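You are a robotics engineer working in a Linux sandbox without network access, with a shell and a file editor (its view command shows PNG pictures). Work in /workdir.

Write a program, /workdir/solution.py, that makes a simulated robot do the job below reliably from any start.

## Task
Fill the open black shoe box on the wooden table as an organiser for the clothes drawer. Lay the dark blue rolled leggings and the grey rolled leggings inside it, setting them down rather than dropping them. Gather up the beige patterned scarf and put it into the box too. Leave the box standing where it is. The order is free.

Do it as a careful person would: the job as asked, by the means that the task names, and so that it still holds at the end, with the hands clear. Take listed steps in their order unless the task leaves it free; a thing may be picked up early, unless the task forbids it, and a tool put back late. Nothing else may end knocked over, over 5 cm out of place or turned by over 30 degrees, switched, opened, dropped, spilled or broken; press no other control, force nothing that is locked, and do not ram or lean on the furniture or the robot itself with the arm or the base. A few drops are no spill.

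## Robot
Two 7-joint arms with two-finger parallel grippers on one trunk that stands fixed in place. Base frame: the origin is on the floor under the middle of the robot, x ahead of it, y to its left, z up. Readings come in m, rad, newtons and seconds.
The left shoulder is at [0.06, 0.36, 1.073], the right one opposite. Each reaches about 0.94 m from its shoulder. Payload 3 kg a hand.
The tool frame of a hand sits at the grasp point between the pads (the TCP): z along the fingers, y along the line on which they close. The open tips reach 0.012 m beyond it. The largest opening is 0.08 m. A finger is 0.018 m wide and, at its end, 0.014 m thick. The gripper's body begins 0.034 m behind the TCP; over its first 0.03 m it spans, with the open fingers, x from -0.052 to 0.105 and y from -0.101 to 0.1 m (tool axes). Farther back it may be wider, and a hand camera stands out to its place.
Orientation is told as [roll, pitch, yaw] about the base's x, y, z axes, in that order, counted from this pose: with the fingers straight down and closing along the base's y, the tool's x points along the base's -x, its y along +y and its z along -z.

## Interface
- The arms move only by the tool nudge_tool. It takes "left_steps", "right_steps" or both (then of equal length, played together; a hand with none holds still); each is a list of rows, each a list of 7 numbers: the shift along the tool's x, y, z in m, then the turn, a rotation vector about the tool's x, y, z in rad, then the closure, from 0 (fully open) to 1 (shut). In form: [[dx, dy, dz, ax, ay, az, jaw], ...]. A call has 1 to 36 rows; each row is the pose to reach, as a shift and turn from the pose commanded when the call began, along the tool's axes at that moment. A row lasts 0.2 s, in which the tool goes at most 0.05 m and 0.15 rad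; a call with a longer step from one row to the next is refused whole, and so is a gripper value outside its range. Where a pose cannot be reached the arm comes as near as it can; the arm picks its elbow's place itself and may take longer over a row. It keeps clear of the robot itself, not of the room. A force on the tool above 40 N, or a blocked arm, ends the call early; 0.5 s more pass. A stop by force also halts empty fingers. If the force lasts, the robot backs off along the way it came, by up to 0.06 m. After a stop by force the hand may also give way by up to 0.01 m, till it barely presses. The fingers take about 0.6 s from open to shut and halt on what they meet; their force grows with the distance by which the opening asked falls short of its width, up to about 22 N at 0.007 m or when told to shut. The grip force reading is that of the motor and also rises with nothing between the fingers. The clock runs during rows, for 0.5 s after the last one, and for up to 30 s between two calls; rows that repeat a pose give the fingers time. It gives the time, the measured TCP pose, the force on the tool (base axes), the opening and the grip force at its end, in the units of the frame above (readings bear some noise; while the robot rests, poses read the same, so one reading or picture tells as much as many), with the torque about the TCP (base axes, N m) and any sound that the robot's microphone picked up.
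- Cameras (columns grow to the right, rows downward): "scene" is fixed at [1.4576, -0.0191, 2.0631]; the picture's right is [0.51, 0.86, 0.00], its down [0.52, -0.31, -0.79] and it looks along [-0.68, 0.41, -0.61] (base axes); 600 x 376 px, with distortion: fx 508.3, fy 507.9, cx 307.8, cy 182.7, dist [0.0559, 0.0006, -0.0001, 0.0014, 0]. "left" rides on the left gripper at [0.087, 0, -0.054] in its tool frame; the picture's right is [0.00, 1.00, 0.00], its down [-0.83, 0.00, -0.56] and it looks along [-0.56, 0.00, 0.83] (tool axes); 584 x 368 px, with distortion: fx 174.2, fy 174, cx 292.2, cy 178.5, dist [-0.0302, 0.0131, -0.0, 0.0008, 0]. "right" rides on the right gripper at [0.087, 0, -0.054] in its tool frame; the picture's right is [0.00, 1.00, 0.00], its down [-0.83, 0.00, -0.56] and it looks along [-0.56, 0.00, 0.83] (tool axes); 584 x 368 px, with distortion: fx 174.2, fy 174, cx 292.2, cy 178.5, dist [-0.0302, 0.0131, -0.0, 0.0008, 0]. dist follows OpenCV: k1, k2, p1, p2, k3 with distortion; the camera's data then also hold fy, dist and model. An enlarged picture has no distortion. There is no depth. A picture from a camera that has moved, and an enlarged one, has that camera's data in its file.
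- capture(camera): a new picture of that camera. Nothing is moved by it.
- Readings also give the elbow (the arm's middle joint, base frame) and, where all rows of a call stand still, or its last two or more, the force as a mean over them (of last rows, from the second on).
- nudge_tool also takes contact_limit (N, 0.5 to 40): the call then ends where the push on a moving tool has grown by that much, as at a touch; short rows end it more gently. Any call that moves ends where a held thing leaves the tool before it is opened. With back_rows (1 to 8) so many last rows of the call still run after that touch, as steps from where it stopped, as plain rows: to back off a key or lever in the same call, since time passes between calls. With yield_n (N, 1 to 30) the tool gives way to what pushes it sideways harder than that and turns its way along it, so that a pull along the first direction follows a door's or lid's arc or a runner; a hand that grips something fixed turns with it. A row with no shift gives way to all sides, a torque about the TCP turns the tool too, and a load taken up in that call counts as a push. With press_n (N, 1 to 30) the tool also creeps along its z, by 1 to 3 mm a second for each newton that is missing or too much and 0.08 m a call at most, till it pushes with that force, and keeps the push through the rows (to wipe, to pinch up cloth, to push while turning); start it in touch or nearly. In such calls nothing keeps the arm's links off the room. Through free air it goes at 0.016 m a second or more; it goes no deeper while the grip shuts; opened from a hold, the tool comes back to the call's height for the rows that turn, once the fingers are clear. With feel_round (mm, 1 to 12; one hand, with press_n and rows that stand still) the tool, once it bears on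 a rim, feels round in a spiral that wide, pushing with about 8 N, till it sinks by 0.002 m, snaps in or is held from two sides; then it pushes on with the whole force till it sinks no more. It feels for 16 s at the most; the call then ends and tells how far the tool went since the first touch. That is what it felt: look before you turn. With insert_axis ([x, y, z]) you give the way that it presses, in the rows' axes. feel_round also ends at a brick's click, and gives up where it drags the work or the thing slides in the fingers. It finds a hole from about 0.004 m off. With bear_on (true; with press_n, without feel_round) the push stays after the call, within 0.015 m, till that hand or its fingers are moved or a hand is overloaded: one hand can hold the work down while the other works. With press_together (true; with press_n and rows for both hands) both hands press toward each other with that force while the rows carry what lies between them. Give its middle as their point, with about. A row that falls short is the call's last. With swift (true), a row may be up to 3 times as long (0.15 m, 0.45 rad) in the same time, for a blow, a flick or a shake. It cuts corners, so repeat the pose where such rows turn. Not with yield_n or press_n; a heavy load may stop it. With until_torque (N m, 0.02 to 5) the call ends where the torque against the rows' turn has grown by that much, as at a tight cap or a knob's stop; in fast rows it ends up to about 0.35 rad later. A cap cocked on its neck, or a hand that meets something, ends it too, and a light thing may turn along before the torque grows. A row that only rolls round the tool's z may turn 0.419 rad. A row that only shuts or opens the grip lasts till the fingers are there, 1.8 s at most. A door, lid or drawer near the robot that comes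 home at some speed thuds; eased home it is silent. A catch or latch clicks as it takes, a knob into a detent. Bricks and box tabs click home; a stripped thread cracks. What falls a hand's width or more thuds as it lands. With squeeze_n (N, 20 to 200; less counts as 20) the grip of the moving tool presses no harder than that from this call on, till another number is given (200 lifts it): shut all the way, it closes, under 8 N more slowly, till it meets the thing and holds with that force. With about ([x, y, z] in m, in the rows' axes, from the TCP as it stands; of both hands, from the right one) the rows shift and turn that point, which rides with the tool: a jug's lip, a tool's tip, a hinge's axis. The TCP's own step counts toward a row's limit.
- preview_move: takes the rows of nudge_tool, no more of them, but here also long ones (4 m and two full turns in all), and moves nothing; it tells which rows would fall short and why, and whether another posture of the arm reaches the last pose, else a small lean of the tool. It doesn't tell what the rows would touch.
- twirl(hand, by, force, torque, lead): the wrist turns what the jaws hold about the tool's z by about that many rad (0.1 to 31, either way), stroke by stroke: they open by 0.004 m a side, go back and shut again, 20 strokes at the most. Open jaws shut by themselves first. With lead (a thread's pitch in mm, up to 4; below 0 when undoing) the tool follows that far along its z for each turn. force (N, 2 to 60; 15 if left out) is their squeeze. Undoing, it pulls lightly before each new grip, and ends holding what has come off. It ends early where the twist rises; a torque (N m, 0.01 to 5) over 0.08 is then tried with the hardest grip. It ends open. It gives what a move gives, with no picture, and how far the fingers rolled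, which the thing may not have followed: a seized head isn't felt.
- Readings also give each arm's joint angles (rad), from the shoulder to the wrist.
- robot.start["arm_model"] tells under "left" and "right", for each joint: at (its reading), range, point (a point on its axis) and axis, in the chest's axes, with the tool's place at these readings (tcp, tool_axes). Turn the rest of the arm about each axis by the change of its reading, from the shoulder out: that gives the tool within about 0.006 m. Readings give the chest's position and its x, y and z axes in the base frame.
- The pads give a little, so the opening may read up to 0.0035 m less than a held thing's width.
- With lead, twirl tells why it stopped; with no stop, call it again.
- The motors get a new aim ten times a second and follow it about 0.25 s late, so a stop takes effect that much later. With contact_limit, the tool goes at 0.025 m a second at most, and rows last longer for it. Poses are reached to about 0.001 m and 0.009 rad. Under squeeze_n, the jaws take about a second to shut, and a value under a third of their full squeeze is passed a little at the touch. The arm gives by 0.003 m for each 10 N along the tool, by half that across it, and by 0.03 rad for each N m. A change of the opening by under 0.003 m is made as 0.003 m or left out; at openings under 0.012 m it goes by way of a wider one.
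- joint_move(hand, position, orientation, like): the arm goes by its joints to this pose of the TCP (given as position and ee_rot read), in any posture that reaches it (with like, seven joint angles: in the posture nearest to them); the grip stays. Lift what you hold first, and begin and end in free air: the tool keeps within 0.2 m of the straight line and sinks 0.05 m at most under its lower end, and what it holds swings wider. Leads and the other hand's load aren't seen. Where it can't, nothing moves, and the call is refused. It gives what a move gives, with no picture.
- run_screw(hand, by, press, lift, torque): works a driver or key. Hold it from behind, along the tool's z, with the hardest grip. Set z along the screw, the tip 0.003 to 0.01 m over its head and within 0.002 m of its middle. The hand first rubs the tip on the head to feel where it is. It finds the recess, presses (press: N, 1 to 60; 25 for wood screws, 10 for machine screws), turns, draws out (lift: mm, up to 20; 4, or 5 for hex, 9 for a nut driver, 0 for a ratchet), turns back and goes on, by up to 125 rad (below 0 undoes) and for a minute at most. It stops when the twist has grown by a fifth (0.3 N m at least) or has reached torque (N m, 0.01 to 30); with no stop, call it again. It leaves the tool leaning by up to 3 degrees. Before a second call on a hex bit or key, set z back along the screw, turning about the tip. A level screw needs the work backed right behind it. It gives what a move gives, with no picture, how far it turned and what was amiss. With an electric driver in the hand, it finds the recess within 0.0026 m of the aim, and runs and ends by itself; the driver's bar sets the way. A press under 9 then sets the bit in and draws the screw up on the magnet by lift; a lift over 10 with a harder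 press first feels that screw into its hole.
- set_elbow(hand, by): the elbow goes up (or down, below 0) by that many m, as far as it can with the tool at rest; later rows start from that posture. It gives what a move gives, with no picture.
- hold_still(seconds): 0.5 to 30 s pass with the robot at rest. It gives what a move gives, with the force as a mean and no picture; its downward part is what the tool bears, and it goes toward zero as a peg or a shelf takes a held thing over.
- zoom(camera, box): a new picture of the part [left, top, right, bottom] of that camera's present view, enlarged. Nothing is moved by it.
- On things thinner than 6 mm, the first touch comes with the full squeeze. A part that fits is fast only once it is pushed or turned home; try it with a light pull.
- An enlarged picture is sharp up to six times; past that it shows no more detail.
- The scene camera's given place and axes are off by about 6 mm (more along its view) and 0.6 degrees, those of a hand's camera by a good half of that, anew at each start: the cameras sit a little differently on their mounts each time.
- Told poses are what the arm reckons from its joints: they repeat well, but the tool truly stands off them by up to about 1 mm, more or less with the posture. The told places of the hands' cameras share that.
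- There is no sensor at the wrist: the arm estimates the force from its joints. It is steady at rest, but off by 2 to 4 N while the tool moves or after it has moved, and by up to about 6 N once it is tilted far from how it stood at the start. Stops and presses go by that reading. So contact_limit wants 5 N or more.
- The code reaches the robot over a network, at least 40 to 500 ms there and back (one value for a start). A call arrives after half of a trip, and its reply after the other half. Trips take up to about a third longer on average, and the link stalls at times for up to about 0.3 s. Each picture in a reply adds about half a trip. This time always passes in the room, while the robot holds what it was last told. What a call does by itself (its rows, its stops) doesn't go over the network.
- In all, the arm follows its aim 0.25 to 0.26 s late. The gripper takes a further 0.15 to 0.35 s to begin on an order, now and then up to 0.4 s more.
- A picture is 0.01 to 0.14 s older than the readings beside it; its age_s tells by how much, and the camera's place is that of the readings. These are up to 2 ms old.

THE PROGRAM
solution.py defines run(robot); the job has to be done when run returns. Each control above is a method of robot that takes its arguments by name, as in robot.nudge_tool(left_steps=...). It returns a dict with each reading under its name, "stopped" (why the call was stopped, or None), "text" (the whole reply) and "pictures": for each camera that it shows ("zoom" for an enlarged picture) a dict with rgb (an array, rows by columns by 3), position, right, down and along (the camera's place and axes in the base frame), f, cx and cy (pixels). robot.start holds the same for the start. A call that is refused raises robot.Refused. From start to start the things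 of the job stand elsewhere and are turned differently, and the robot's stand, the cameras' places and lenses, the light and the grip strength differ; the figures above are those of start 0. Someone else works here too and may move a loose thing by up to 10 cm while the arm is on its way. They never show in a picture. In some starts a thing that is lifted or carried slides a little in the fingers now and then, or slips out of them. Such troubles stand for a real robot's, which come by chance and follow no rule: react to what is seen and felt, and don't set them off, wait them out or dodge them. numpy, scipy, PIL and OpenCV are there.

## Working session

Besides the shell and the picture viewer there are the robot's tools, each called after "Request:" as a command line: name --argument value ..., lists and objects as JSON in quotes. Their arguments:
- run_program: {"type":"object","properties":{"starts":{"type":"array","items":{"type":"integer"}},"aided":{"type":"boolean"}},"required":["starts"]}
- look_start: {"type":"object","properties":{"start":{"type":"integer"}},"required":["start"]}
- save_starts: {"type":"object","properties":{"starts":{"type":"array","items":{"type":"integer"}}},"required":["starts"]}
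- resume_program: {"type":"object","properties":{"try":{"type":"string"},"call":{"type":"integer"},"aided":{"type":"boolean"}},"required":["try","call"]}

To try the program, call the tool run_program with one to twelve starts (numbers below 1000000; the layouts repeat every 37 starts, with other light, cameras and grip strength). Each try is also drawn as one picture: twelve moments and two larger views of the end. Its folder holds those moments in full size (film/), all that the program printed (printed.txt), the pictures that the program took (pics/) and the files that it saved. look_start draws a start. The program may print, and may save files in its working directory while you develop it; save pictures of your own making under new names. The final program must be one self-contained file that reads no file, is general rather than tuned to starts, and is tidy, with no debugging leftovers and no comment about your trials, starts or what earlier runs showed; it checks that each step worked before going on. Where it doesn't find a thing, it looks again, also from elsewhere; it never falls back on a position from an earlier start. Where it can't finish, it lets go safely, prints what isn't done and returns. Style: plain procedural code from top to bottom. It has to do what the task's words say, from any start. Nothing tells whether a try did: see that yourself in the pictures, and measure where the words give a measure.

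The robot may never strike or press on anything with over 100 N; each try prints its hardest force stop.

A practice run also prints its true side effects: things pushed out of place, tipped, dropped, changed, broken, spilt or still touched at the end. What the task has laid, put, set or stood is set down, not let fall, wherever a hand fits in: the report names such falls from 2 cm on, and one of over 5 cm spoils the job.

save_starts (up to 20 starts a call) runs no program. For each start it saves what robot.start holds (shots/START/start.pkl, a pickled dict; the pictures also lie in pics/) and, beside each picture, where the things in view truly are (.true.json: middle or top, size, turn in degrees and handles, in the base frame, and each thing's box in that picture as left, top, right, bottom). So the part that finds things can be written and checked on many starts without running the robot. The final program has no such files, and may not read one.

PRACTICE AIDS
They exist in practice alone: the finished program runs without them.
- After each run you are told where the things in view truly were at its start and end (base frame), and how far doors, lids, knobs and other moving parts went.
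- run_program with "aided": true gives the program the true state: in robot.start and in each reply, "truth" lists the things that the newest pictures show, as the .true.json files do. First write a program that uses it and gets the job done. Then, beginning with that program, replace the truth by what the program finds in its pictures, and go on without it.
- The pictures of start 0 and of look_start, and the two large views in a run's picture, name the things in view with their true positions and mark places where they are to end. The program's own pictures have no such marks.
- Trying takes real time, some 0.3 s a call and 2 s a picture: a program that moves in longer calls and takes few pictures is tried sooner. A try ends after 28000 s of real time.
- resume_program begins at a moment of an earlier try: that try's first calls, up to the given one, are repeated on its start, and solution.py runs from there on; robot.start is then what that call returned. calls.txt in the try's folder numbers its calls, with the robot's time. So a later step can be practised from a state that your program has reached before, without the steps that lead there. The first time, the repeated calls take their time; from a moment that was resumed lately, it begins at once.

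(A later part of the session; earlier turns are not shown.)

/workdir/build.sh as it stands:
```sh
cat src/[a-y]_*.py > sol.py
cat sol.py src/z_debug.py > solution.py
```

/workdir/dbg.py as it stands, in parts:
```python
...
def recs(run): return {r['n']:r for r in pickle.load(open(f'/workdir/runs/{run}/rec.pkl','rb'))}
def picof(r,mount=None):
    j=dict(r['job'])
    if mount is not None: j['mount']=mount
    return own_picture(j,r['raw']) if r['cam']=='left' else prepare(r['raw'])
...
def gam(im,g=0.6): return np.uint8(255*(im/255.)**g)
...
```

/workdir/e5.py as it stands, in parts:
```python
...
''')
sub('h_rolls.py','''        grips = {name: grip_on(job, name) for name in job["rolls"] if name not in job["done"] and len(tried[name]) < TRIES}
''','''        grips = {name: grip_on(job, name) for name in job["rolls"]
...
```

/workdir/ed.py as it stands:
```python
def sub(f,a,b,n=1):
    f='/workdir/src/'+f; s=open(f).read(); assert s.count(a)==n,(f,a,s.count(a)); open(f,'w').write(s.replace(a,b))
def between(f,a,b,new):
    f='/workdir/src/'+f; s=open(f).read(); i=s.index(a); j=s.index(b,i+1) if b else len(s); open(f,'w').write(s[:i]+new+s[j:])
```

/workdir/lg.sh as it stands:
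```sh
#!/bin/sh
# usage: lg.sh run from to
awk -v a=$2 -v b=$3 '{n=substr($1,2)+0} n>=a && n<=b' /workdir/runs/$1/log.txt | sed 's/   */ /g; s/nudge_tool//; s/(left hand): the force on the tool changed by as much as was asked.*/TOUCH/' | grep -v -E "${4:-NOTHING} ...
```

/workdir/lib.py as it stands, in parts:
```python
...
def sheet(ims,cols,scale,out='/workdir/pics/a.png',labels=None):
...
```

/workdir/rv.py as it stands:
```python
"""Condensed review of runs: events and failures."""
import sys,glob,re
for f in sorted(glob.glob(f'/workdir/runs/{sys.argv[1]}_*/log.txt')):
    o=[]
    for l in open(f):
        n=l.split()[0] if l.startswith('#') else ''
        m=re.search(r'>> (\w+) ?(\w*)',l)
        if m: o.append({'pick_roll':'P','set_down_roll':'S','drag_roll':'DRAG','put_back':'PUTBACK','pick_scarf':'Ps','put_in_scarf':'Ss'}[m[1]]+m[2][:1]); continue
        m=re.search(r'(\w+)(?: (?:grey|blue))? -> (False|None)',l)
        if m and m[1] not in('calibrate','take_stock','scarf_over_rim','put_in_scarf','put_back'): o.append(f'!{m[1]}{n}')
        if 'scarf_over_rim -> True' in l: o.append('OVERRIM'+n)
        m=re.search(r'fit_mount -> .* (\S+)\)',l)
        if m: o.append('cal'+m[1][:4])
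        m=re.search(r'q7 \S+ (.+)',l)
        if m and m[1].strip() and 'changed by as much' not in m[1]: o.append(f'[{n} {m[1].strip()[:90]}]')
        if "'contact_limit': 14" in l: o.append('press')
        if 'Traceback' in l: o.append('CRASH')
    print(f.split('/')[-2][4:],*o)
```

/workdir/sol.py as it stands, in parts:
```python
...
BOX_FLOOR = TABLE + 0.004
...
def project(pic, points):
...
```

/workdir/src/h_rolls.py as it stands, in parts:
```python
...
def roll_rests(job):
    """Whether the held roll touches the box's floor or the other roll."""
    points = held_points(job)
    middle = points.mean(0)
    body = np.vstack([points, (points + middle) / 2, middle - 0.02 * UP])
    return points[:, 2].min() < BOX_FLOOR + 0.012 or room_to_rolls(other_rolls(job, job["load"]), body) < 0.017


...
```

View /workdir/pics/a.png

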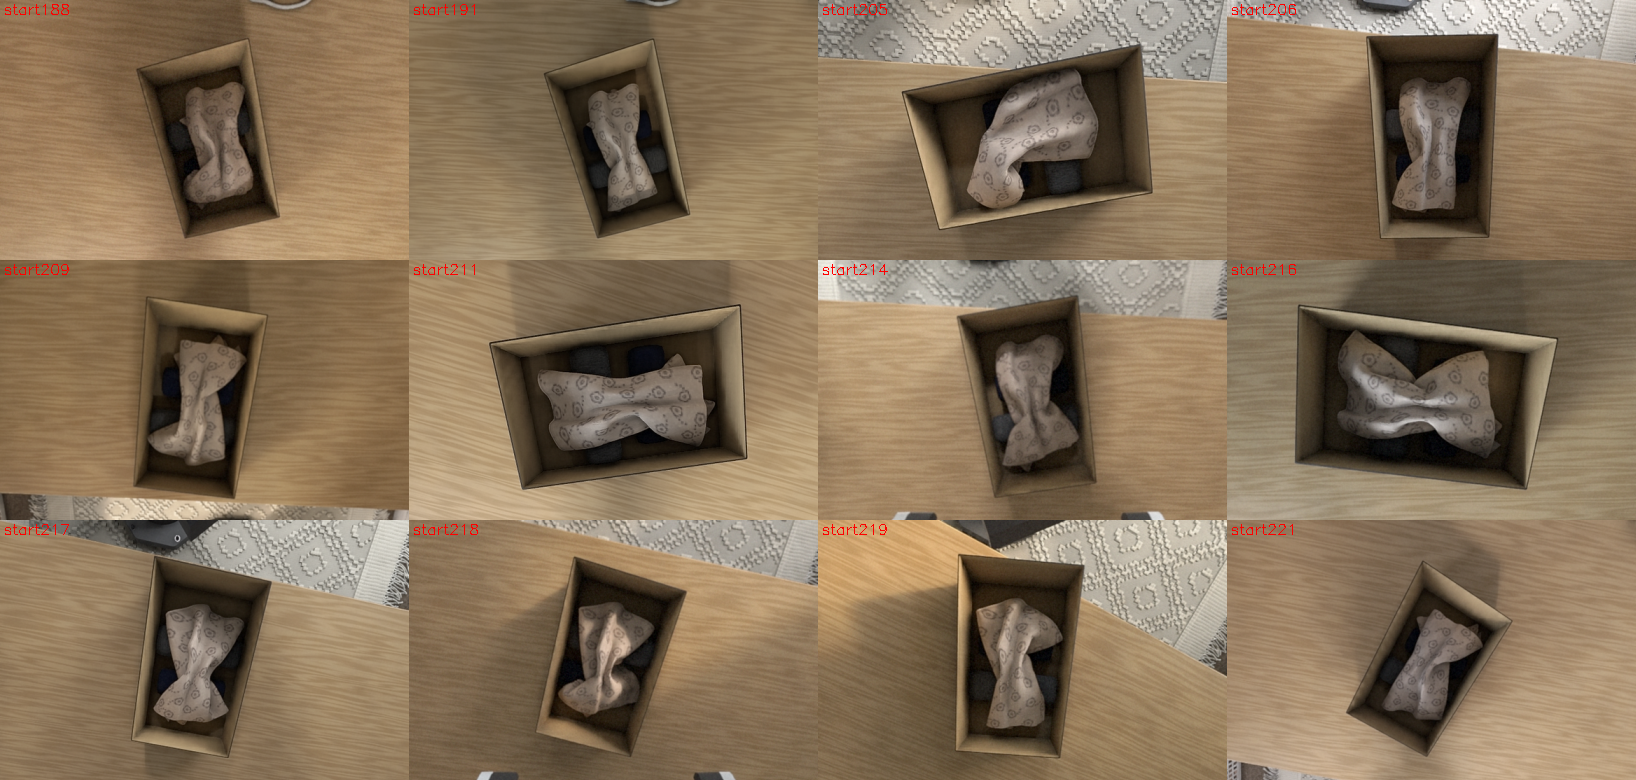

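```bash
cd /workdir; ./lg.sh 011_start218 21 40 'candidates|fit_box' | cut -c1-180; python3 dbg.py 4 0.7 218:24,28,31,34
```

```text
#21 t35.0 roll_stays grey -> True 
#22 t38.1  {'contact_limit': 7} [0.0154, 1.1102, 0.8181] [0.002, 0.353, -1.681] w 0.0799 g 0.1 F [0.7, 0.3, -1.1] q7 -3.182 
#23 t40.3  [0.0153, 1.1102, 0.8184] [0.0, 0.349, -1.681] w 0.0446 g 35.0 F [0.8, -0.5, -0.2] q7 -3.182 
#24 t40.3 fit_roll grey -> ([0.015 1.110 0.825 -1.683 -0.036] 1.000 1.000) 
#24 t40.3 measure_held -> True [0.002 0.000 -0.006 -0.002 -0.385] [0.015 1.110 0.825 -1.683 -0.036]
#24 t40.3 plan_set_down grey -> ([0.334 0.788 0.818] -0.864 0.349) 
#25 t42.9  [0.0156, 1.1098, 0.9651] [0.002, 0.349, -1.681] w 0.0443 g 34.2 F [1.0, 0.8, -3.8] q7 -3.215 
#25 t42.9 pick_roll grey -> True 
#25 t42.9 >> set_down_roll
#25 t42.9 plan_set_down grey -> ([0.334 0.788 0.818] -0.864 0.349) 
#26 t47.4  [0.3356, 0.7885, 0.9549] [0.0, 0.351, -0.864] w 0.0443 g 34.3 F [0.4, 0.2, -1.4] q7 -1.381 
#27 t47.4 fit_roll grey -> ([0.336 0.787 0.961 -0.867 0.077] 1.000 1.000) 
#27 t47.4 measure_held -> True [0.001 -0.000 -0.006 -0.003 -0.274] [0.336 0.787 0.961 -0.867 0.077]
#27 t47.4 check_over_box -> True [0.367 0.814 0.705] 
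#27 t47.4 plan_set_down grey -> ([0.335 0.788 0.818] -0.863 0.305) 
#28 t49.3  [0.3349, 0.7888, 0.9605] [-0.002, 0.307, -0.86] w 0.0446 g 33.6 F [0.6, -0.8, -1.6] q7 -1.45 
#29 t55.2  {'contact_limit': 7} [0.3352, 0.788, 0.8313] [-0.002, 0.307, -0.86] w 0.0446 g 34.3 F [0.7, 0.1, -1.8] q7 -1.138 
#30 t57.0  {'contact_limit': 7} [0.3351, 0.7878, 0.8294] [0.002, 0.298, -0.86] w 0.0446 g 34.3 F [0.3, -0.3, -2.0] q7 -1.143 stopped in row 5 TOUCH
#31 t57.0 fit_roll grey -> ([0.336 0.787 0.836 -0.863 0.011] 1.000 1.000) 
#31 t57.0 measure_held -> True [0.001 0.000 -0.007 -0.003 -0.287] [0.336 0.787 0.836 -0.863 0.011]
#31 t57.0 lower_roll -> False 
#31 t57.0 plan_set_down grey -> ([0.335 0.787 0.817] -0.863 0.305) 
#32 t59.6  [0.3358, 0.7872, 0.9509] [0.002, 0.302, -0.86] w 0.0446 g 34.8 F [-0.1, 0.2, -2.5] q7 -1.433 
#33 t61.0  [0.3347, 0.7878, 0.9562] [-0.004, 0.309, -0.864] w 0.0446 g 34.4 F [0.4, 0.2, -1.7] q7 -1.44 
#34 t61.0 fit_roll grey -> ([0.335 0.787 0.961 -0.866 0.042] 1.000 1.000) 
#34 t61.0 measure_held -> True [0.000 -0.000 -0.005 -0.002 -0.267] [0.335 0.787 0.961 -0.866 0.042]
#34 t61.0 check_over_box -> True [0.367 0.814 0.704] 
#34 t61.0 plan_set_down grey -> ([0.335 0.788 0.819] -0.863 0.305) 
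#35 t62.9  [0.3343, 0.7879, 0.9564] [0.002, 0.302, -0.871] w 0.0446 g 34.4 F [0.8, -0.4, -2.1] q7 -1.457 
#36 t68.6  {'contact_limit': 7} [0.3345, 0.7881, 0.8321] [0.0, 0.298, -0.862] w 0.0443 g 33.4 F [0.3, -0.4, -0.3] q7 -1.152 
#37 t70.2  {'contact_limit': 7} [0.3345, 0.7882, 0.8311] [-0.005, 0.3, -0.867] w 0.0443 g 32.5 F [0.3, -0.8, -0.7] q7 -1.155 stopped in row 4 TOUCH
#38 t70.2 fit_roll grey -> ([0.336 0.788 0.836 -0.866 0.011] 1.000 1.000) 
#38 t70.2 measure_held -> True [0.000 0.000 -0.005 0.001 -0.289] [0.336 0.788 0.836 -0.866 0.011]
#38 t70.2 lower_roll -> True 
#39 t72.2  [0.3347, 0.7882, 0.8312] [-0.002, 0.312, -0.857] w 0.068 g 0.0 F [0.4, -0.8, 0.4] q7 -1.129 
#40 t73.9  [0.3341, 0.7878, 0.9665] [0.002, 0.311, -0.859] w 0.068 g 0.0 F [0.6, -1.6, -0.3] q7 -1.454 
#40 t73.9 set_down_roll -> True Traceback (most recent call last):
  File "/workdir/dbg.py", line 29, in <module>
    for n in ns.split(','): ims.append(draw(recs(run)[int(n)])); lab.append(f'{run} {n}')
                                            ~~~~~~~~~^^^^^^^^
KeyError: 28
```

View /workdir/pics/a.png

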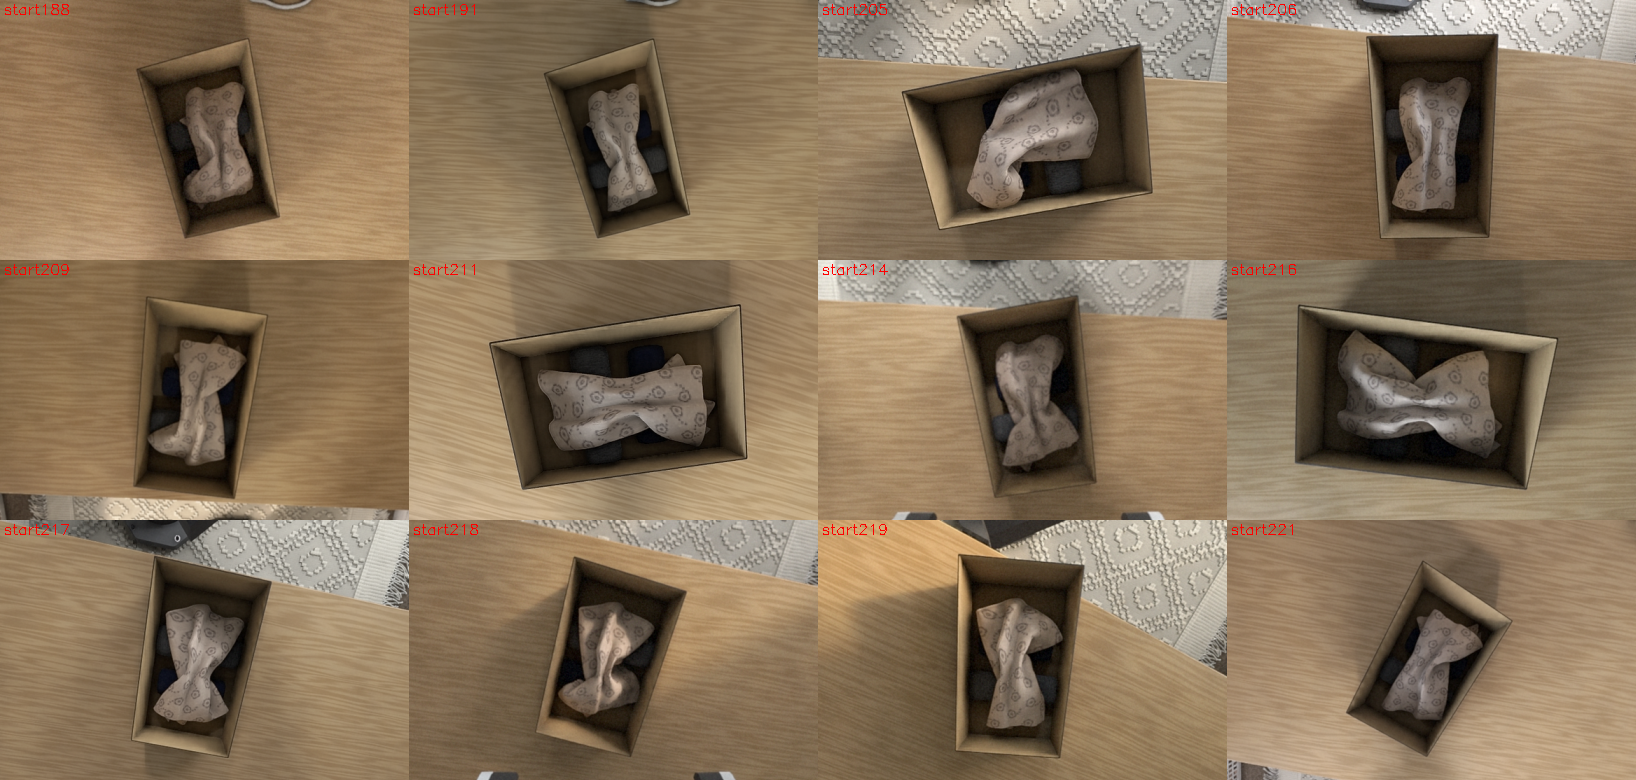

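```bash
cd /workdir; python3 - <<'EOF'
from dbg import *
R=recs('011_start218')
sheet([gam(R[n]['raw']['rgb'])[:, 130:450] for n in (24,27,31,38)],4,1.0,labels=[24,27,31,38])
EOF
```

```text
(no output)
```

View /workdir/pics/a.png

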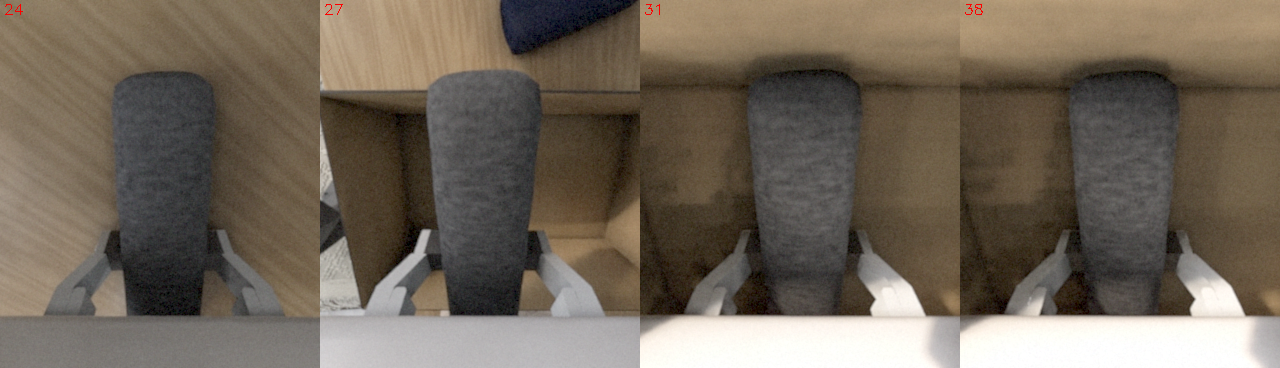

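```bash
cd /workdir; python3 - <<'EOF'
from ed import *
sub('h_rolls.py','< BOX_FLOOR + 0.012 or','< BOX_FLOOR + 0.02 or')
EOF
sh build.sh
```

```text
(no output)
```

Request:
run_program --starts '[222,223,224,226,227,229,230,231,232,233,234,235]'

```text
start 222: the program ran to its end; ended at 158 s after 86 calls; force stops 0; side effects: none; picture: runs/012_start222/film.png
truly, at the start (base frame, m): rolled leggings middle [0.201, 0.699, 0.82], turned -93.0 degrees; shoe box middle [0.329, 0.865, 0.858], turned 135.0 degrees; rolled leggings middle [-0.021, 1.108, 0.82], turned 148.0 degrees; patterned scarf middle [0.487, 0.517, 0.807], its own corners (two of the hem, then the upper outer ends) [[0.507, 0.699, 0.801], [0.306, 0.509, 0.819], [0.475, 0.321, 0.806], [0.664, 0.501, 0.803]], the middle of its top edge [0.554, 0.41, 0.811], 34% lying open
truly, at the end (base frame, m): rolled leggings middle [0.355, 0.832, 0.824], turned 44.0 degrees; shoe box middle [0.329, 0.865, 0.858], turned 135.0 degrees; rolled leggings middle [0.3, 0.895, 0.824], turned -135.0 degrees; patterned scarf middle [0.33, 0.861, 0.855], its own corners (two of the hem, then the upper outer ends) [[0.276, 0.959, 0.805], [0.235, 0.875, 0.833], [0.378, 0.727, 0.805], [0.421, 0.843, 0.825]], the middle of its top edge [0.401, 0.772, 0.858], 15% lying open
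truly, parts that move: iron heat dial turns from 0 (shut) to 270 (open) degrees: 0 at the start, 0 to 0 on the way, 0 at the end

start 223: the program ran to its end; ended at 205 s after 112 calls; force stops 0; side effects: none; picture: runs/012_start223/film.png
truly, at the start (base frame, m): rolled leggings middle [0.251, 1.044, 0.82], turned -149.0 degrees; shoe box middle [0.385, 0.906, 0.858], turned 33.0 degrees; rolled leggings middle [0.047, 0.854, 0.82], turned -38.0 degrees; patterned scarf middle [0.523, 0.623, 0.807], its own corners (two of the hem, then the upper outer ends) [[0.543, 0.805, 0.801], [0.341, 0.615, 0.819], [0.51, 0.428, 0.806], [0.699, 0.607, 0.803]], the middle of its top edge [0.589, 0.516, 0.811], 34% lying open
truly, at the end (base frame, m): rolled leggings middle [0.421, 0.929, 0.824], turned 123.0 degrees; shoe box middle [0.385, 0.906, 0.858], turned 33.0 degrees; rolled leggings middle [0.351, 0.882, 0.824], turned -56.0 degrees; patterned scarf middle [0.386, 0.907, 0.856], its own corners (two of the hem, then the upper outer ends) [[0.277, 0.884, 0.805], [0.368, 0.822, 0.839], [0.534, 0.957, 0.806], [0.414, 1.0, 0.831]], the middle of its top edge [0.463, 0.986, 0.84], 15% lying open

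start 224: the program ran to its end; ended at 163 s after 91 calls; force stops 0; side effects: none; picture: runs/012_start224/film.png
truly, at the start (base frame, m): rolled leggings middle [0.162, 0.881, 0.82], turned 28.0 degrees; shoe box middle [0.362, 0.822, 0.858], turned 55.0 degrees; rolled leggings middle [0.043, 1.016, 0.82], turned -44.0 degrees; patterned scarf middle [0.594, 0.623, 0.807], its own corners (two of the hem, then the upper outer ends) [[0.613, 0.805, 0.801], [0.412, 0.615, 0.819], [0.581, 0.428, 0.806], [0.77, 0.607, 0.803]], the middle of its top edge [0.66, 0.516, 0.811], 34% lying open
truly, at the end (base frame, m): rolled leggings middle [0.398, 0.848, 0.824], turned -35.0 degrees; shoe box middle [0.362, 0.822, 0.858], turned 55.0 degrees; rolled leggings middle [0.34, 0.788, 0.824], turned -35.0 degrees; patterned scarf middle [0.364, 0.823, 0.855], its own corners (two of the hem, then the upper outer ends) [[0.28, 0.757, 0.805], [0.371, 0.732, 0.835], [0.494, 0.899, 0.805], [0.367, 0.916, 0.818]], the middle of its top edge [0.417, 0.913, 0.837], 15% lying open

start 226: the program ran to its end; ended at 140 s after 82 calls; force stops 0; side effects: none; picture: runs/012_start226/film.png
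truly, at the start (base frame, m): rolled leggings middle [0.043, 0.855, 0.82], turned -33.0 degrees; shoe box middle [0.209, 0.676, 0.858], turned 46.0 degrees; rolled leggings middle [-0.029, 1.085, 0.82], turned 83.0 degrees; patterned scarf middle [0.452, 0.552, 0.807], its own corners (two of the hem, then the upper outer ends) [[0.472, 0.734, 0.801], [0.27, 0.545, 0.819], [0.44, 0.357, 0.806], [0.628, 0.537, 0.803]], the middle of its top edge [0.519, 0.446, 0.811], 34% lying open
truly, at the end (base frame, m): rolled leggings middle [0.18, 0.648, 0.824], turned -44.0 degrees; shoe box middle [0.208, 0.678, 0.858], turned 46.0 degrees; rolled leggings middle [0.241, 0.706, 0.824], turned 136.0 degrees; patterned scarf middle [0.213, 0.679, 0.855], its own corners (two of the hem, then the upper outer ends) [[0.126, 0.612, 0.805], [0.203, 0.585, 0.835], [0.343, 0.755, 0.81], [0.229, 0.776, 0.825]], the middle of its top edge [0.278, 0.769, 0.846], 15% lying open

start 227: the program ran to its end; ended at 125 s after 82 calls; force stops 0; side effects: none; picture: runs/012_start227/film.png
truly, at the start (base frame, m): rolled leggings middle [0.334, 0.973, 0.82], turned 130.0 degrees; shoe box middle [0.428, 0.746, 0.858], turned -136.0 degrees; rolled leggings middle [0.098, 1.052, 0.82], turned 177.0 degrees; patterned scarf middle [0.664, 0.623, 0.807], its own corners (two of the hem, then the upper outer ends) [[0.684, 0.805, 0.801], [0.482, 0.615, 0.819], [0.652, 0.428, 0.806], [0.84, 0.607, 0.803]], the middle of its top edge [0.731, 0.516, 0.811], 34% lying open
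truly, at the end (base frame, m): rolled leggings middle [0.334, 0.973, 0.82], turned 130.0 degrees; shoe box middle [0.428, 0.746, 0.858], turned -136.0 degrees; rolled leggings middle [0.098, 1.052, 0.82], turned 177.0 degrees; patterned scarf middle [0.664, 0.623, 0.807], its own corners (two of the hem, then the upper outer ends) [[0.684, 0.805, 0.801], [0.482, 0.615, 0.819], [0.652, 0.428, 0.806], [0.84, 0.607, 0.803]], the middle of its top edge [0.731, 0.516, 0.811], 34% lying open
Not done: the dark blue leggings could not be put into the box.
Not done: the grey leggings could not be put into the box.
Not done: the scarf could not be put into the box.

start 229: the program ran to its end; ended at 210 s after 93 calls; force stops 0; side effects: none; picture: runs/012_start229/film.png
truly, at the start (base frame, m): rolled leggings middle [0.303, 0.952, 0.82], turned -155.0 degrees; shoe box middle [0.505, 0.815, 0.858], turned -168.0 degrees; rolled leggings middle [-0.003, 1.014, 0.82], turned 168.0 degrees; patterned scarf middle [0.593, 0.553, 0.807], its own corners (two of the hem, then the upper outer ends) [[0.613, 0.734, 0.801], [0.412, 0.545, 0.819], [0.581, 0.357, 0.806], [0.77, 0.537, 0.803]], the middle of its top edge [0.66, 0.446, 0.811], 34% lying open
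truly, at the end (base frame, m): rolled leggings middle [0.548, 0.825, 0.824], turned 102.0 degrees; shoe box middle [0.506, 0.816, 0.858], turned -168.0 degrees; rolled leggings middle [0.465, 0.807, 0.824], turned 102.0 degrees; patterned scarf middle [0.514, 0.814, 0.857], its own corners (two of the hem, then the upper outer ends) [[0.405, 0.829, 0.805], [0.45, 0.748, 0.833], [0.65, 0.788, 0.805], [0.573, 0.889, 0.827]], the middle of its top edge [0.623, 0.807, 0.85], 14% lying open

start 230: the program ran to its end; ended at 173 s after 80 calls; force stops 0; side effects: none; picture: runs/012_start230/film.png
truly, at the start (base frame, m): rolled leggings middle [0.305, 1.013, 0.82], turned 125.0 degrees; shoe box middle [0.407, 0.766, 0.858], turned -146.0 degrees; rolled leggings middle [0.096, 1.018, 0.82], turned -68.0 degrees; patterned scarf middle [0.664, 0.623, 0.807], its own corners (two of the hem, then the upper outer ends) [[0.684, 0.805, 0.801], [0.482, 0.615, 0.819], [0.652, 0.428, 0.806], [0.84, 0.607, 0.803]], the middle of its top edge [0.731, 0.516, 0.811], 34% lying open
truly, at the end (base frame, m): rolled leggings middle [0.441, 0.789, 0.824], turned 123.0 degrees; shoe box middle [0.407, 0.766, 0.858], turned -146.0 degrees; rolled leggings middle [0.373, 0.743, 0.824], turned -56.0 degrees; patterned scarf middle [0.407, 0.774, 0.855], its own corners (two of the hem, then the upper outer ends) [[0.31, 0.805, 0.811], [0.391, 0.681, 0.839], [0.536, 0.813, 0.81], [0.448, 0.852, 0.821]], the middle of its top edge [0.505, 0.828, 0.849], 17% lying open

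start 231: the program ran to its end; ended at 235 s after 120 calls; force stops 0; side effects: none; picture: runs/012_start231/film.png
truly, at the start (base frame, m): rolled leggings middle [0.138, 0.874, 0.82], turned 60.0 degrees; shoe box middle [0.444, 0.833, 0.858], turned 29.0 degrees; rolled leggings middle [0.027, 1.036, 0.82], turned -160.0 degrees; patterned scarf middle [0.593, 0.623, 0.807], its own corners (two of the hem, then the upper outer ends) [[0.613, 0.805, 0.801], [0.412, 0.615, 0.819], [0.581, 0.428, 0.806], [0.77, 0.607, 0.803]], the middle of its top edge [0.66, 0.516, 0.811], 34% lying open
truly, at the end (base frame, m): rolled leggings middle [0.479, 0.851, 0.824], turned -62.0 degrees; shoe box middle [0.444, 0.833, 0.858], turned 29.0 degrees; rolled leggings middle [0.408, 0.813, 0.824], turned 120.0 degrees; patterned scarf middle [0.451, 0.838, 0.857], its own corners (two of the hem, then the upper outer ends) [[0.345, 0.835, 0.822], [0.405, 0.768, 0.835], [0.563, 0.845, 0.805], [0.535, 0.875, 0.809]], the middle of its top edge [0.558, 0.867, 0.849], 14% lying open

start 232: the program ran to its end; ended at 213 s after 115 calls; force stops 0; side effects: none; picture: runs/012_start232/film.png
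truly, at the start (base frame, m): rolled leggings middle [0.293, 0.82, 0.82], turned 49.0 degrees; shoe box middle [0.575, 0.852, 0.858], turned -57.0 degrees; rolled leggings middle [0.048, 0.925, 0.82], turned -9.0 degrees; patterned scarf middle [0.629, 0.517, 0.807], its own corners (two of the hem, then the upper outer ends) [[0.649, 0.699, 0.801], [0.447, 0.509, 0.819], [0.616, 0.322, 0.806], [0.805, 0.501, 0.803]], the middle of its top edge [0.695, 0.41, 0.811], 34% lying open
truly, at the end (base frame, m): rolled leggings middle [0.592, 0.817, 0.824], turned 33.0 degrees; shoe box middle [0.575, 0.852, 0.858], turned -57.0 degrees; rolled leggings middle [0.552, 0.887, 0.824], turned -148.0 degrees; patterned scarf middle [0.575, 0.844, 0.854], its own corners (two of the hem, then the upper outer ends) [[0.513, 0.944, 0.808], [0.486, 0.883, 0.835], [0.608, 0.706, 0.806], [0.66, 0.798, 0.809]], the middle of its top edge [0.611, 0.736, 0.85], 14% lying open

start 233: the program ran to its end; ended at 175 s after 90 calls; force stops 0; side effects: none; picture: runs/012_start233/film.png
truly, at the start (base frame, m): rolled leggings middle [0.215, 0.89, 0.82], turned 37.0 degrees; shoe box middle [0.361, 0.75, 0.858], turned -142.0 degrees; rolled leggings middle [0.113, 1.003, 0.82], turned 93.0 degrees; patterned scarf middle [0.593, 0.553, 0.807], its own corners (two of the hem, then the upper outer ends) [[0.613, 0.734, 0.801], [0.412, 0.545, 0.819], [0.581, 0.357, 0.806], [0.77, 0.537, 0.803]], the middle of its top edge [0.66, 0.446, 0.811], 34% lying open
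truly, at the end (base frame, m): rolled leggings middle [0.401, 0.769, 0.824], turned 128.0 degrees; shoe box middle [0.361, 0.75, 0.858], turned -142.0 degrees; rolled leggings middle [0.329, 0.724, 0.824], turned 128.0 degrees; patterned scarf middle [0.364, 0.756, 0.856], its own corners (two of the hem, then the upper outer ends) [[0.262, 0.754, 0.831], [0.335, 0.668, 0.831], [0.494, 0.778, 0.805], [0.411, 0.834, 0.813]], the middle of its top edge [0.467, 0.802, 0.851], 16% lying open

start 234: the program ran to its end; ended at 167 s after 96 calls; force stops 0; side effects: none; picture: runs/012_start234/film.png
truly, at the start (base frame, m): rolled leggings middle [0.002, 0.892, 0.82], turned -149.0 degrees; shoe box middle [0.337, 0.901, 0.858], turned -115.0 degrees; rolled leggings middle [0.15, 1.106, 0.82], turned -143.0 degrees; patterned scarf middle [0.452, 0.623, 0.807], its own corners (two of the hem, then the upper outer ends) [[0.472, 0.805, 0.801], [0.27, 0.615, 0.819], [0.44, 0.428, 0.806], [0.628, 0.607, 0.803]], the middle of its top edge [0.519, 0.516, 0.811], 34% lying open
truly, at the end (base frame, m): rolled leggings middle [0.316, 0.865, 0.824], turned 154.0 degrees; shoe box middle [0.339, 0.9, 0.858], turned -115.0 degrees; rolled leggings middle [0.353, 0.94, 0.824], turned 156.0 degrees; patterned scarf middle [0.341, 0.907, 0.856], its own corners (two of the hem, then the upper outer ends) [[0.295, 0.786, 0.805], [0.357, 0.819, 0.84], [0.442, 1.002, 0.808], [0.324, 0.994, 0.83]], the middle of its top edge [0.368, 1.016, 0.848], 14% lying open

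start 235: the program ran to its end; ended at 158 s after 83 calls; force stops 0; side effects: none; picture: runs/012_start235/film.png
truly, at the start (base frame, m): rolled leggings middle [0.152, 0.857, 0.82], turned 76.0 degrees; shoe box middle [0.451, 0.843, 0.858], turned -145.0 degrees; rolled leggings middle [0.039, 1.148, 0.82], turned 82.0 degrees; patterned scarf middle [0.523, 0.552, 0.807], its own corners (two of the hem, then the upper outer ends) [[0.543, 0.734, 0.801], [0.341, 0.545, 0.819], [0.51, 0.357, 0.806], [0.699, 0.537, 0.803]], the middle of its top edge [0.589, 0.446, 0.811], 34% lying open
truly, at the end (base frame, m): rolled leggings middle [0.489, 0.862, 0.824], turned 125.0 degrees; shoe box middle [0.451, 0.843, 0.858], turned -145.0 degrees; rolled leggings middle [0.419, 0.82, 0.824], turned 126.0 degrees; patterned scarf middle [0.461, 0.843, 0.856], its own corners (two of the hem, then the upper outer ends) [[0.353, 0.81, 0.805], [0.428, 0.756, 0.831], [0.602, 0.877, 0.805], [0.493, 0.932, 0.817]], the middle of its top edge [0.552, 0.9, 0.844], 16% lying open
```

```bash
cd /workdir; python3 rv.py 012; ./lg.sh 012_start227 0 45 | cut -c1-200
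```

```text
start222 cal0.08 Pg S Pb S Ps Ss
start223 cal0.32 Pg !roll_stays#27 !pick_roll#28 Pg S Pb DRAGb S Ps Ss
start224 cal0.31 Pg S Pb DRAGb S Ps Ss
start226 cal0.46 Pg S press Pb S Ps Ss
start227 cal0.58
start229 cal0.59 Pg S Pb DRAGb S Ps Ss
start230 cal0.35 Pg S Pb S Ps Ss
start231 cal0.58 Pg S Pb !roll_stays#46 !pick_roll#47 Pb S Ps Ss PUTBACK press Ps Ss
start232 cal0.24 Pg !roll_stays#36 !pick_roll#37 Pb S Pg S Ps Ss
start233 cal0.52 Pg S Pb DRAGb S Ps Ss
start234 cal0.29 Pg S press press Pb !roll_stays#47 !pick_roll#48 Pb S Ps Ss
start235 cal0.09 Pg S Pb S Ps Ss
#1 t0 box_candidates -> ((0.892 [0.412 0.752 0.733]) (0.542 [0.172 1.009 2.356]) (0.501 [0.420 0.734 0.209])) 
#2 t7.0  [0.3697, 0.7051, 1.1987] [0.004, 0.346, -2.304] w 0.08 g 0.1 F [1.0, -1.6, -0.9] q7 -2.576 
#3 t7.0 box_candidates -> ((0.404 [0.409 0.732 0.785]) (0.303 [0.460 0.783 0.785]) (0.277 [0.585 0.579 2.356])) 
#4 t7.0 box_candidates -> ((0.483 [0.423 0.746 0.768]) (0.291 [0.385 0.731 0.785]) (0.233 [0.419 0.697 0.785])) 
#4 t7.0 fit_box -> ([0.426 0.746 0.766] 0.927) 
#4 t7.0 survey -> ({pic} {pic}) [0.426 0.746 0.766] 
#5 t12.6  [0.4714, 0.7026, 1.1002] [0.0, 0.352, -0.751] w 0.08 g 0.0 F [-0.1, -0.8, 1.7] q7 -1.19 
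#7 t12.6 fit_box -> ([0.429 0.744 0.767] 0.948) 
#7 t12.6 survey -> ({pic} {pic}) [0.429 0.744 0.767] 
#8 t16.2  [0.4541, 0.7683, 1.2488] [-0.002, 0.351, 0.799] w 0.08 g 0.1 F [0.0, -1.5, -0.9] q7 -0.229 
#10 t16.2 fit_box -> ([0.433 0.749 0.766] 0.979) 
#10 t16.2 survey -> ({pic} {pic}) [0.433 0.749 0.766] 
#10 t16.2 fit_mount -> ([0.002 -0.001 -0.001 0.006 0.001 0.000] [0.429 0.747 0.767] 0.580) 
#10 t16.2 calibrate -> None [0.002 -0.001 -0.001 0.006 0.001 0.000] 
#11 t17.8  [0.452, 0.7708, 1.2502] [0.007, 0.347, 0.81] w 0.08 g 0.0 F [-0.7, -2.2, -1.2] q7 -0.225 
#13 t17.8 fit_box -> ([0.429 0.747 0.765] 1.000) 
#13 t17.8 survey -> ({pic} {pic}) [0.429 0.747 0.765] 
#13 t17.8 roll_candidates grey -> () 
#13 t17.8 roll_candidates grey -> () 
#13 t17.8 roll_candidates blue -> () 
#13 t17.8 roll_candidates blue -> () 
#14 t22.0  [0.1704, 0.9021, 1.1678] [0.002, 0.344, -0.084] w 0.08 g 0.1 F [0.5, -1.8, -0.7] q7 -1.279 
#15 t22.0 roll_candidates grey -> () 
#15 t22.0 roll_candidates grey -> () 
#15 t22.0 roll_candidates blue -> () 
#15 t22.0 roll_candidates blue -> () 
#16 t26.6  [0.4267, 0.7744, 1.1702] [-0.003, 0.344, -0.613] w 0.08 g 0.1 F [1.7, -0.6, -0.8] q7 -1.285 
#17 t26.6 roll_candidates grey -> () 
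#17 t26.6 roll_candidates grey -> () 
#17 t26.6 roll_candidates blue -> () 
#17 t26.6 roll_candidates blue -> () 
#18 t30.5  [0.5848, 0.5346, 1.168] [-0.002, 0.358, -1.138] w 0.08 g 0.0 F [1.5, 0.5, 0.2] q7 -1.271 
#19 t30.5 roll_candidates grey -> () 
#19 t30.5 roll_candidates grey -> () 
#19 t30.5 roll_candidates blue -> () 
#19 t30.5 roll_candidates blue -> () 
#19 t30.5 take_stock -> None {} 
#20 t36.6  [0.4526, 0.7703, 1.2487] [-0.002, 0.347, 0.81] w 0.08 g 0.1 F [-1.1, -1.7, -0.1] q7 -0.169 
#22 t36.6 fit_box -> ([0.429 0.746 0.765] 0.958) 
#22 t36.6 survey -> ({pic} {pic}) [0.429 0.746 0.765] 
#22 t36.6 scarf_in_box -> <(0, 2)> 
#22 t36.6 scarf_in_box -> <(0, 2)> 
#22 t36.6 sight_scarf -> (<(0, 2)> 0.000) 
#23 t40.9  [0.5847, 0.5341, 1.1699] [-0.003, 0.342, -1.142] w 0.08 g 0.0 F [1.7, -1.0, -0.7] q7 -1.281 
#24 t40.9 scarf_in_box -> <(0, 2)> 
#24 t40.9 sight_scarf -> (<(0, 2)> 0.000) 
#25 t43.5  [0.4251, 0.7736, 1.1707] [0.003, 0.353, -0.6] w 0.08 g 0.1 F [0.3, -0.1, -0.4] q7 -1.264 
#26 t43.5 scarf_in_box -> <(0, 2)> 
#26 t43.5 sight_scarf -> (<(0, 2)> 0.000) 
#27 t46.1  [0.1713, 0.9033, 1.1689] [-0.005, 0.344, -0.094] w 0.08 g 0.1 F [0.2, -0.7, 0.1] q7 -1.292 
#28 t46.1 scarf_in_box -> <(0, 2)> 
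#28 t46.1 sight_scarf -> (<(0, 2)> 0.000) 
#29 t48.9  [0.453, 0.7703, 1.2485] [0.005, 0.349, 0.815] w 0.08 g 0.0 F [-0.6, -1.3, -1.4] q7 -0.187 
#31 t48.9 fit_box -> ([0.429 0.746 0.766] 0.958) 
#31 t48.9 survey -> ({pic} {pic}) [0.429 0.746 0.766] 
#31 t48.9 scarf_in_box -> <(0, 2)> 
#31 t48.9 scarf_in_box -> <(0, 2)> 
#31 t48.9 sight_scarf -> (<(0, 2)> 0.000) 
#32 t53.1  [0.5843, 0.5349, 1.1692] [-0.004, 0.354, -1.142] w 0.08 g 0.1 F [0.2, -0.6, -0.9] q7 -1.276 
#33 t53.1 scarf_in_box -> <(0, 2)> 
#33 t53.1 sight_scarf -> (<(0, 2)> 0.000) 
#34 t55.7  [0.426, 0.7741, 1.1674] [0.0, 0.342, -0.606] w 0.08 g 0.0 F [0.5, -1.6, -0.1] q7 -1.274 
#35 t55.7 scarf_in_box -> <(0, 2)> 
#35 t55.7 sight_scarf -> (<(0, 2)> 0.000) 
#36 t58.4  [0.171, 0.9025, 1.17] [-0.002, 0.352, -0.092] w 0.08 g 0.2 F [0.2, -1.4, -0.8] q7 -1.285 
#37 t58.4 scarf_in_box -> <(0, 2)> 
#37 t58.4 sight_scarf -> (<(0, 2)> 0.000) 
#38 t61.2  [0.4527, 0.7706, 1.2502] [0.005, 0.345, 0.815] w 0.08 g 0.0 F [-0.1, -2.5, -1.9] q7 -0.208 
#40 t61.2 fit_box -> ([0.429 0.746 0.765] 0.979) 
#40 t61.2 survey -> ({pic} {pic}) [0.429 0.746 0.765] 
#40 t61.2 scarf_in_box -> <(0, 2)> 
#40 t61.2 scarf_in_box -> <(0, 2)> 
#40 t61.2 sight_scarf -> (<(0, 2)> 0.000) 
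#41 t65.5  [0.5848, 0.5339, 1.1706] [-0.002, 0.349, -1.136] w 0.08 g 0.0 F [1.6, -0.9, -1.0] q7 -1.274 
#42 t65.5 scarf_in_box -> <(0, 2)> 
#42 t65.5 sight_scarf -> (<(0, 2)> 0.000) 
#43 t68.1  [0.4278, 0.775, 1.168] [-0.003, 0.339, -0.612] w 0.08 g 0.2 F [0.2, -1.6, -0.9] q7 -1.286 
#44 t68.1 scarf_in_box -> <(0, 2)> 
#44 t68.1 sight_scarf -> (<(0, 2)> 0.000) 
#45 t70.8  [0.1718, 0.9027, 1.1711] [0.003, 0.349, -0.087] w 0.08 g 0.0 F [0.8, -1.0, -0.1] q7 -1.285 
```

View /workdir/runs/012_start227/film.png

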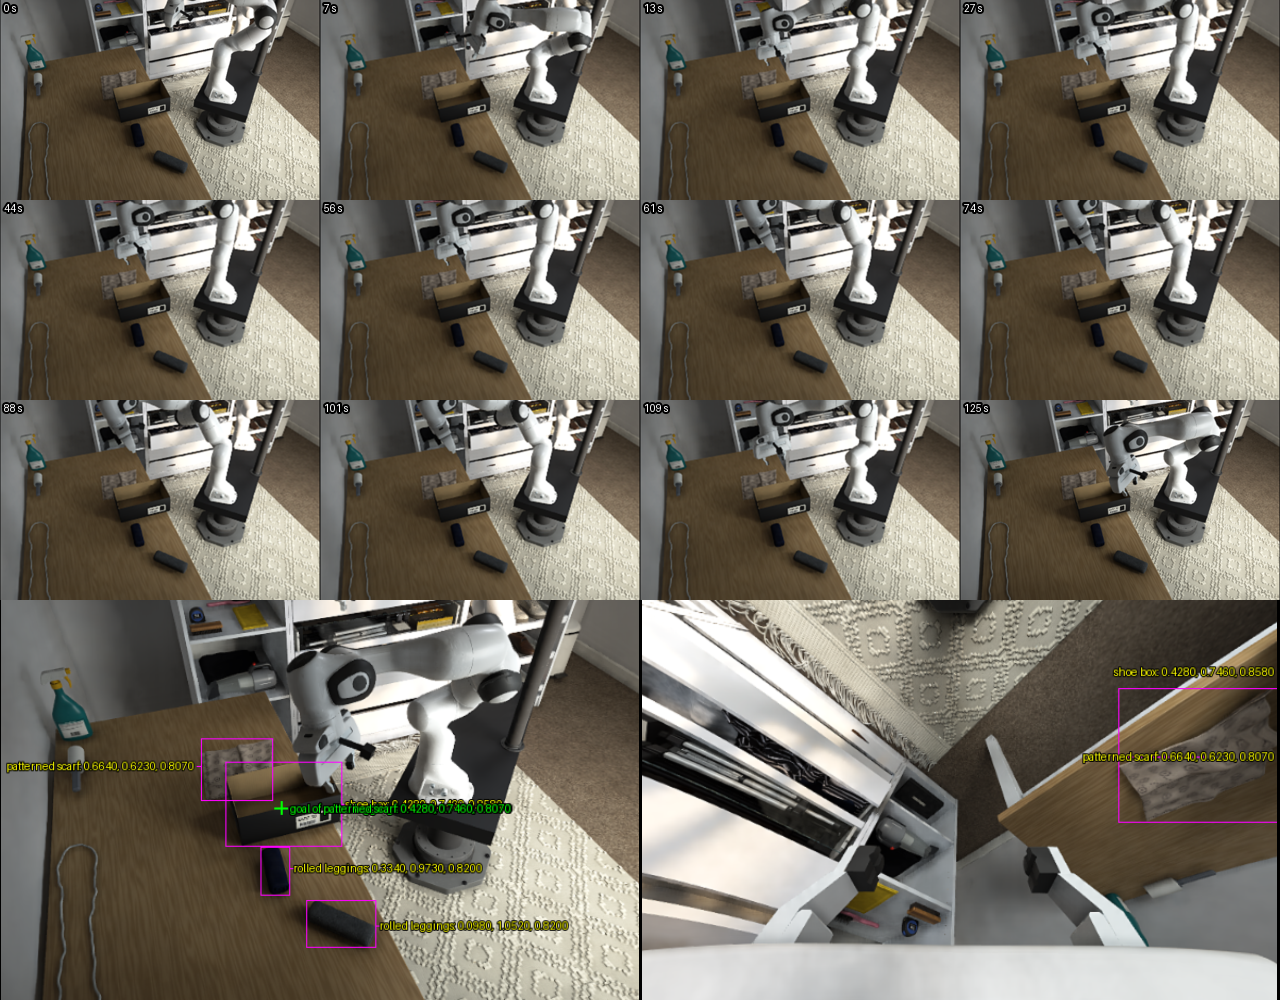

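```bash
cd /workdir; ./lg.sh 012_start227 70 90 | cut -c1-170 | tail -22; python3 - <<'EOF'
from dbg import *
R=recs('012_start227')
ns=(3,12,13,15,17,19)
sheet([R[n]['raw']['rgb'] for n in ns],3,0.9,labels=ns)
P={'wood':[0.2,1.15,0.8],'wood2':[0.5,0.95,0.8],'blue':[0.334,0.973,0.838],'grey':[0.098,1.052,0.838],'scarf':[0.66,0.6,0.81]}
for n in (12,15,17,19):
    pic=picof(R[n]); rgb=R[n]['raw']['rgb']
    red, green, blue = np.moveaxis(np.log(cv2.GaussianBlur(rgb.astype(np.float32), (0, 0), 0.7) + 4), 2, 0)
    colour = np.dstack([(red + green + blue) / 3, red - blue, green - (red + blue) / 2])
    wood = colour[(colour[..., 0] > 3.2) & (np.abs(colour[..., 1] - 0.6) < 0.27) & (colour[..., 2] > 0.01)]
    print(n,len(wood),np.round(np.median(wood,0),2))
    for k,p in P.items():
        u=project(pic,np.array(p)).astype(int)
        if 3<u[0]<580 and 3<u[1]<364: print('   ',k,u,rgb[u[1]-2:u[1]+3,u[0]-2:u[0]+3].mean((0,1)).round(),np.round(colour[u[1]-2:u[1]+3,u[0]-2:u[0]+3].mean((0,1)),2))
EOF
```

```text
#70 t108.8  [0.429, 0.7747, 1.1687] [-0.002, 0.344, -0.62] w 0.08 g 0.1 F [1.1, -1.4, 0.2] q7 -1.3 
#71 t108.8 scarf_in_box -> <(0, 2)> 
#71 t108.8 sight_scarf -> (<(0, 2)> 0.000) 
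#72 t111.5  [0.1693, 0.9012, 1.1696] [0.003, 0.342, -0.08] w 0.08 g 0.0 F [0.4, -1.0, -0.1] q7 -1.15 
#73 t111.5 scarf_in_box -> <(0, 2)> 
#73 t111.5 sight_scarf -> (<(0, 2)> 0.000) 
#74 t114.3  [0.4536, 0.7694, 1.2473] [0.01, 0.35, 0.81] w 0.08 g 0.1 F [0.4, -1.7, -0.3] q7 0.283 
#76 t114.3 fit_box -> ([0.430 0.746 0.765] 0.979) 
#76 t114.3 survey -> ({pic} {pic}) [0.430 0.746 0.765] 
#76 t114.3 scarf_in_box -> <(0, 2)> 
#76 t114.3 scarf_in_box -> <(0, 2)> 
#76 t114.3 sight_scarf -> (<(0, 2)> 0.000) 
#77 t119.4  [0.5836, 0.5361, 1.1716] [-0.003, 0.346, -1.136] w 0.08 g 0.1 F [0.1, -1.3, -0.6] q7 -0.972 
#78 t119.4 scarf_in_box -> <(0, 2)> 
#78 t119.4 sight_scarf -> (<(0, 2)> 0.000) 
#79 t122.1  [0.4272, 0.7744, 1.1687] [0.002, 0.341, -0.611] w 0.08 g 0.1 F [-0.2, -1.6, 1.6] q7 -0.927 
#80 t122.1 scarf_in_box -> <(0, 2)> 
#80 t122.1 sight_scarf -> (<(0, 2)> 0.000) 
#81 t124.7  [0.172, 0.9006, 1.1708] [0.007, 0.354, -0.084] w 0.08 g 0.0 F [0.5, -2.0, -1.2] q7 -0.885 
#82 t124.7 scarf_in_box -> <(0, 2)> 
#82 t124.7 sight_scarf -> (<(0, 2)> 0.000) 
12 863 [3.49 0.36 0.17]
    wood [427 187] [76. 84. 69.] [4.38 0.09 0.14]
    wood2 [317 206] [47. 52. 41.] [3.86 0.14 0.16]
    blue [367 180] [ 7. 15. 30.] [ 2.94 -1.13 -0.02]
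    grey [449 144] [31. 47. 58.] [ 3.87 -0.56  0.09]
    scarf [202 164] [69. 85. 91.] [ 4.45 -0.25  0.07]
15 0 [nan nan nan]
    wood [386 163] [75. 82. 67.] [4.36 0.1  0.14]
    wood2 [316 265] [56. 62. 50.] [4.09 0.11 0.15]
    blue [324 222] [ 6. 14. 28.] [ 2.89 -1.11 -0.02]
    grey [354 125] [31. 47. 59.] [ 3.88 -0.58  0.09]
    scarf [213 316] [ 79.  97. 102.] [ 4.57 -0.25  0.07]
17 0 [nan nan nan]
    wood2 [365 144] [43. 48. 39.] [3.83 0.09 0.15]
    blue [343  75] [ 7. 14. 29.] [ 2.91 -1.09 -0.06]
    scarf [289 258] [74. 92. 98.] [ 4.52 -0.26  0.07]
19 40 [3.24 0.34 0.2 ]
    scarf [330 152] [76. 93. 99.] [ 4.52 -0.25  0.07]
numpy/_core/fromnumeric.py:3860: RuntimeWarning: Mean of empty slice.
  return _methods._mean(a, axis=axis, dtype=dtype,
numpy/_core/_methods.py:136: RuntimeWarning: invalid value encountered in divide
  ret = um.true_divide(
```

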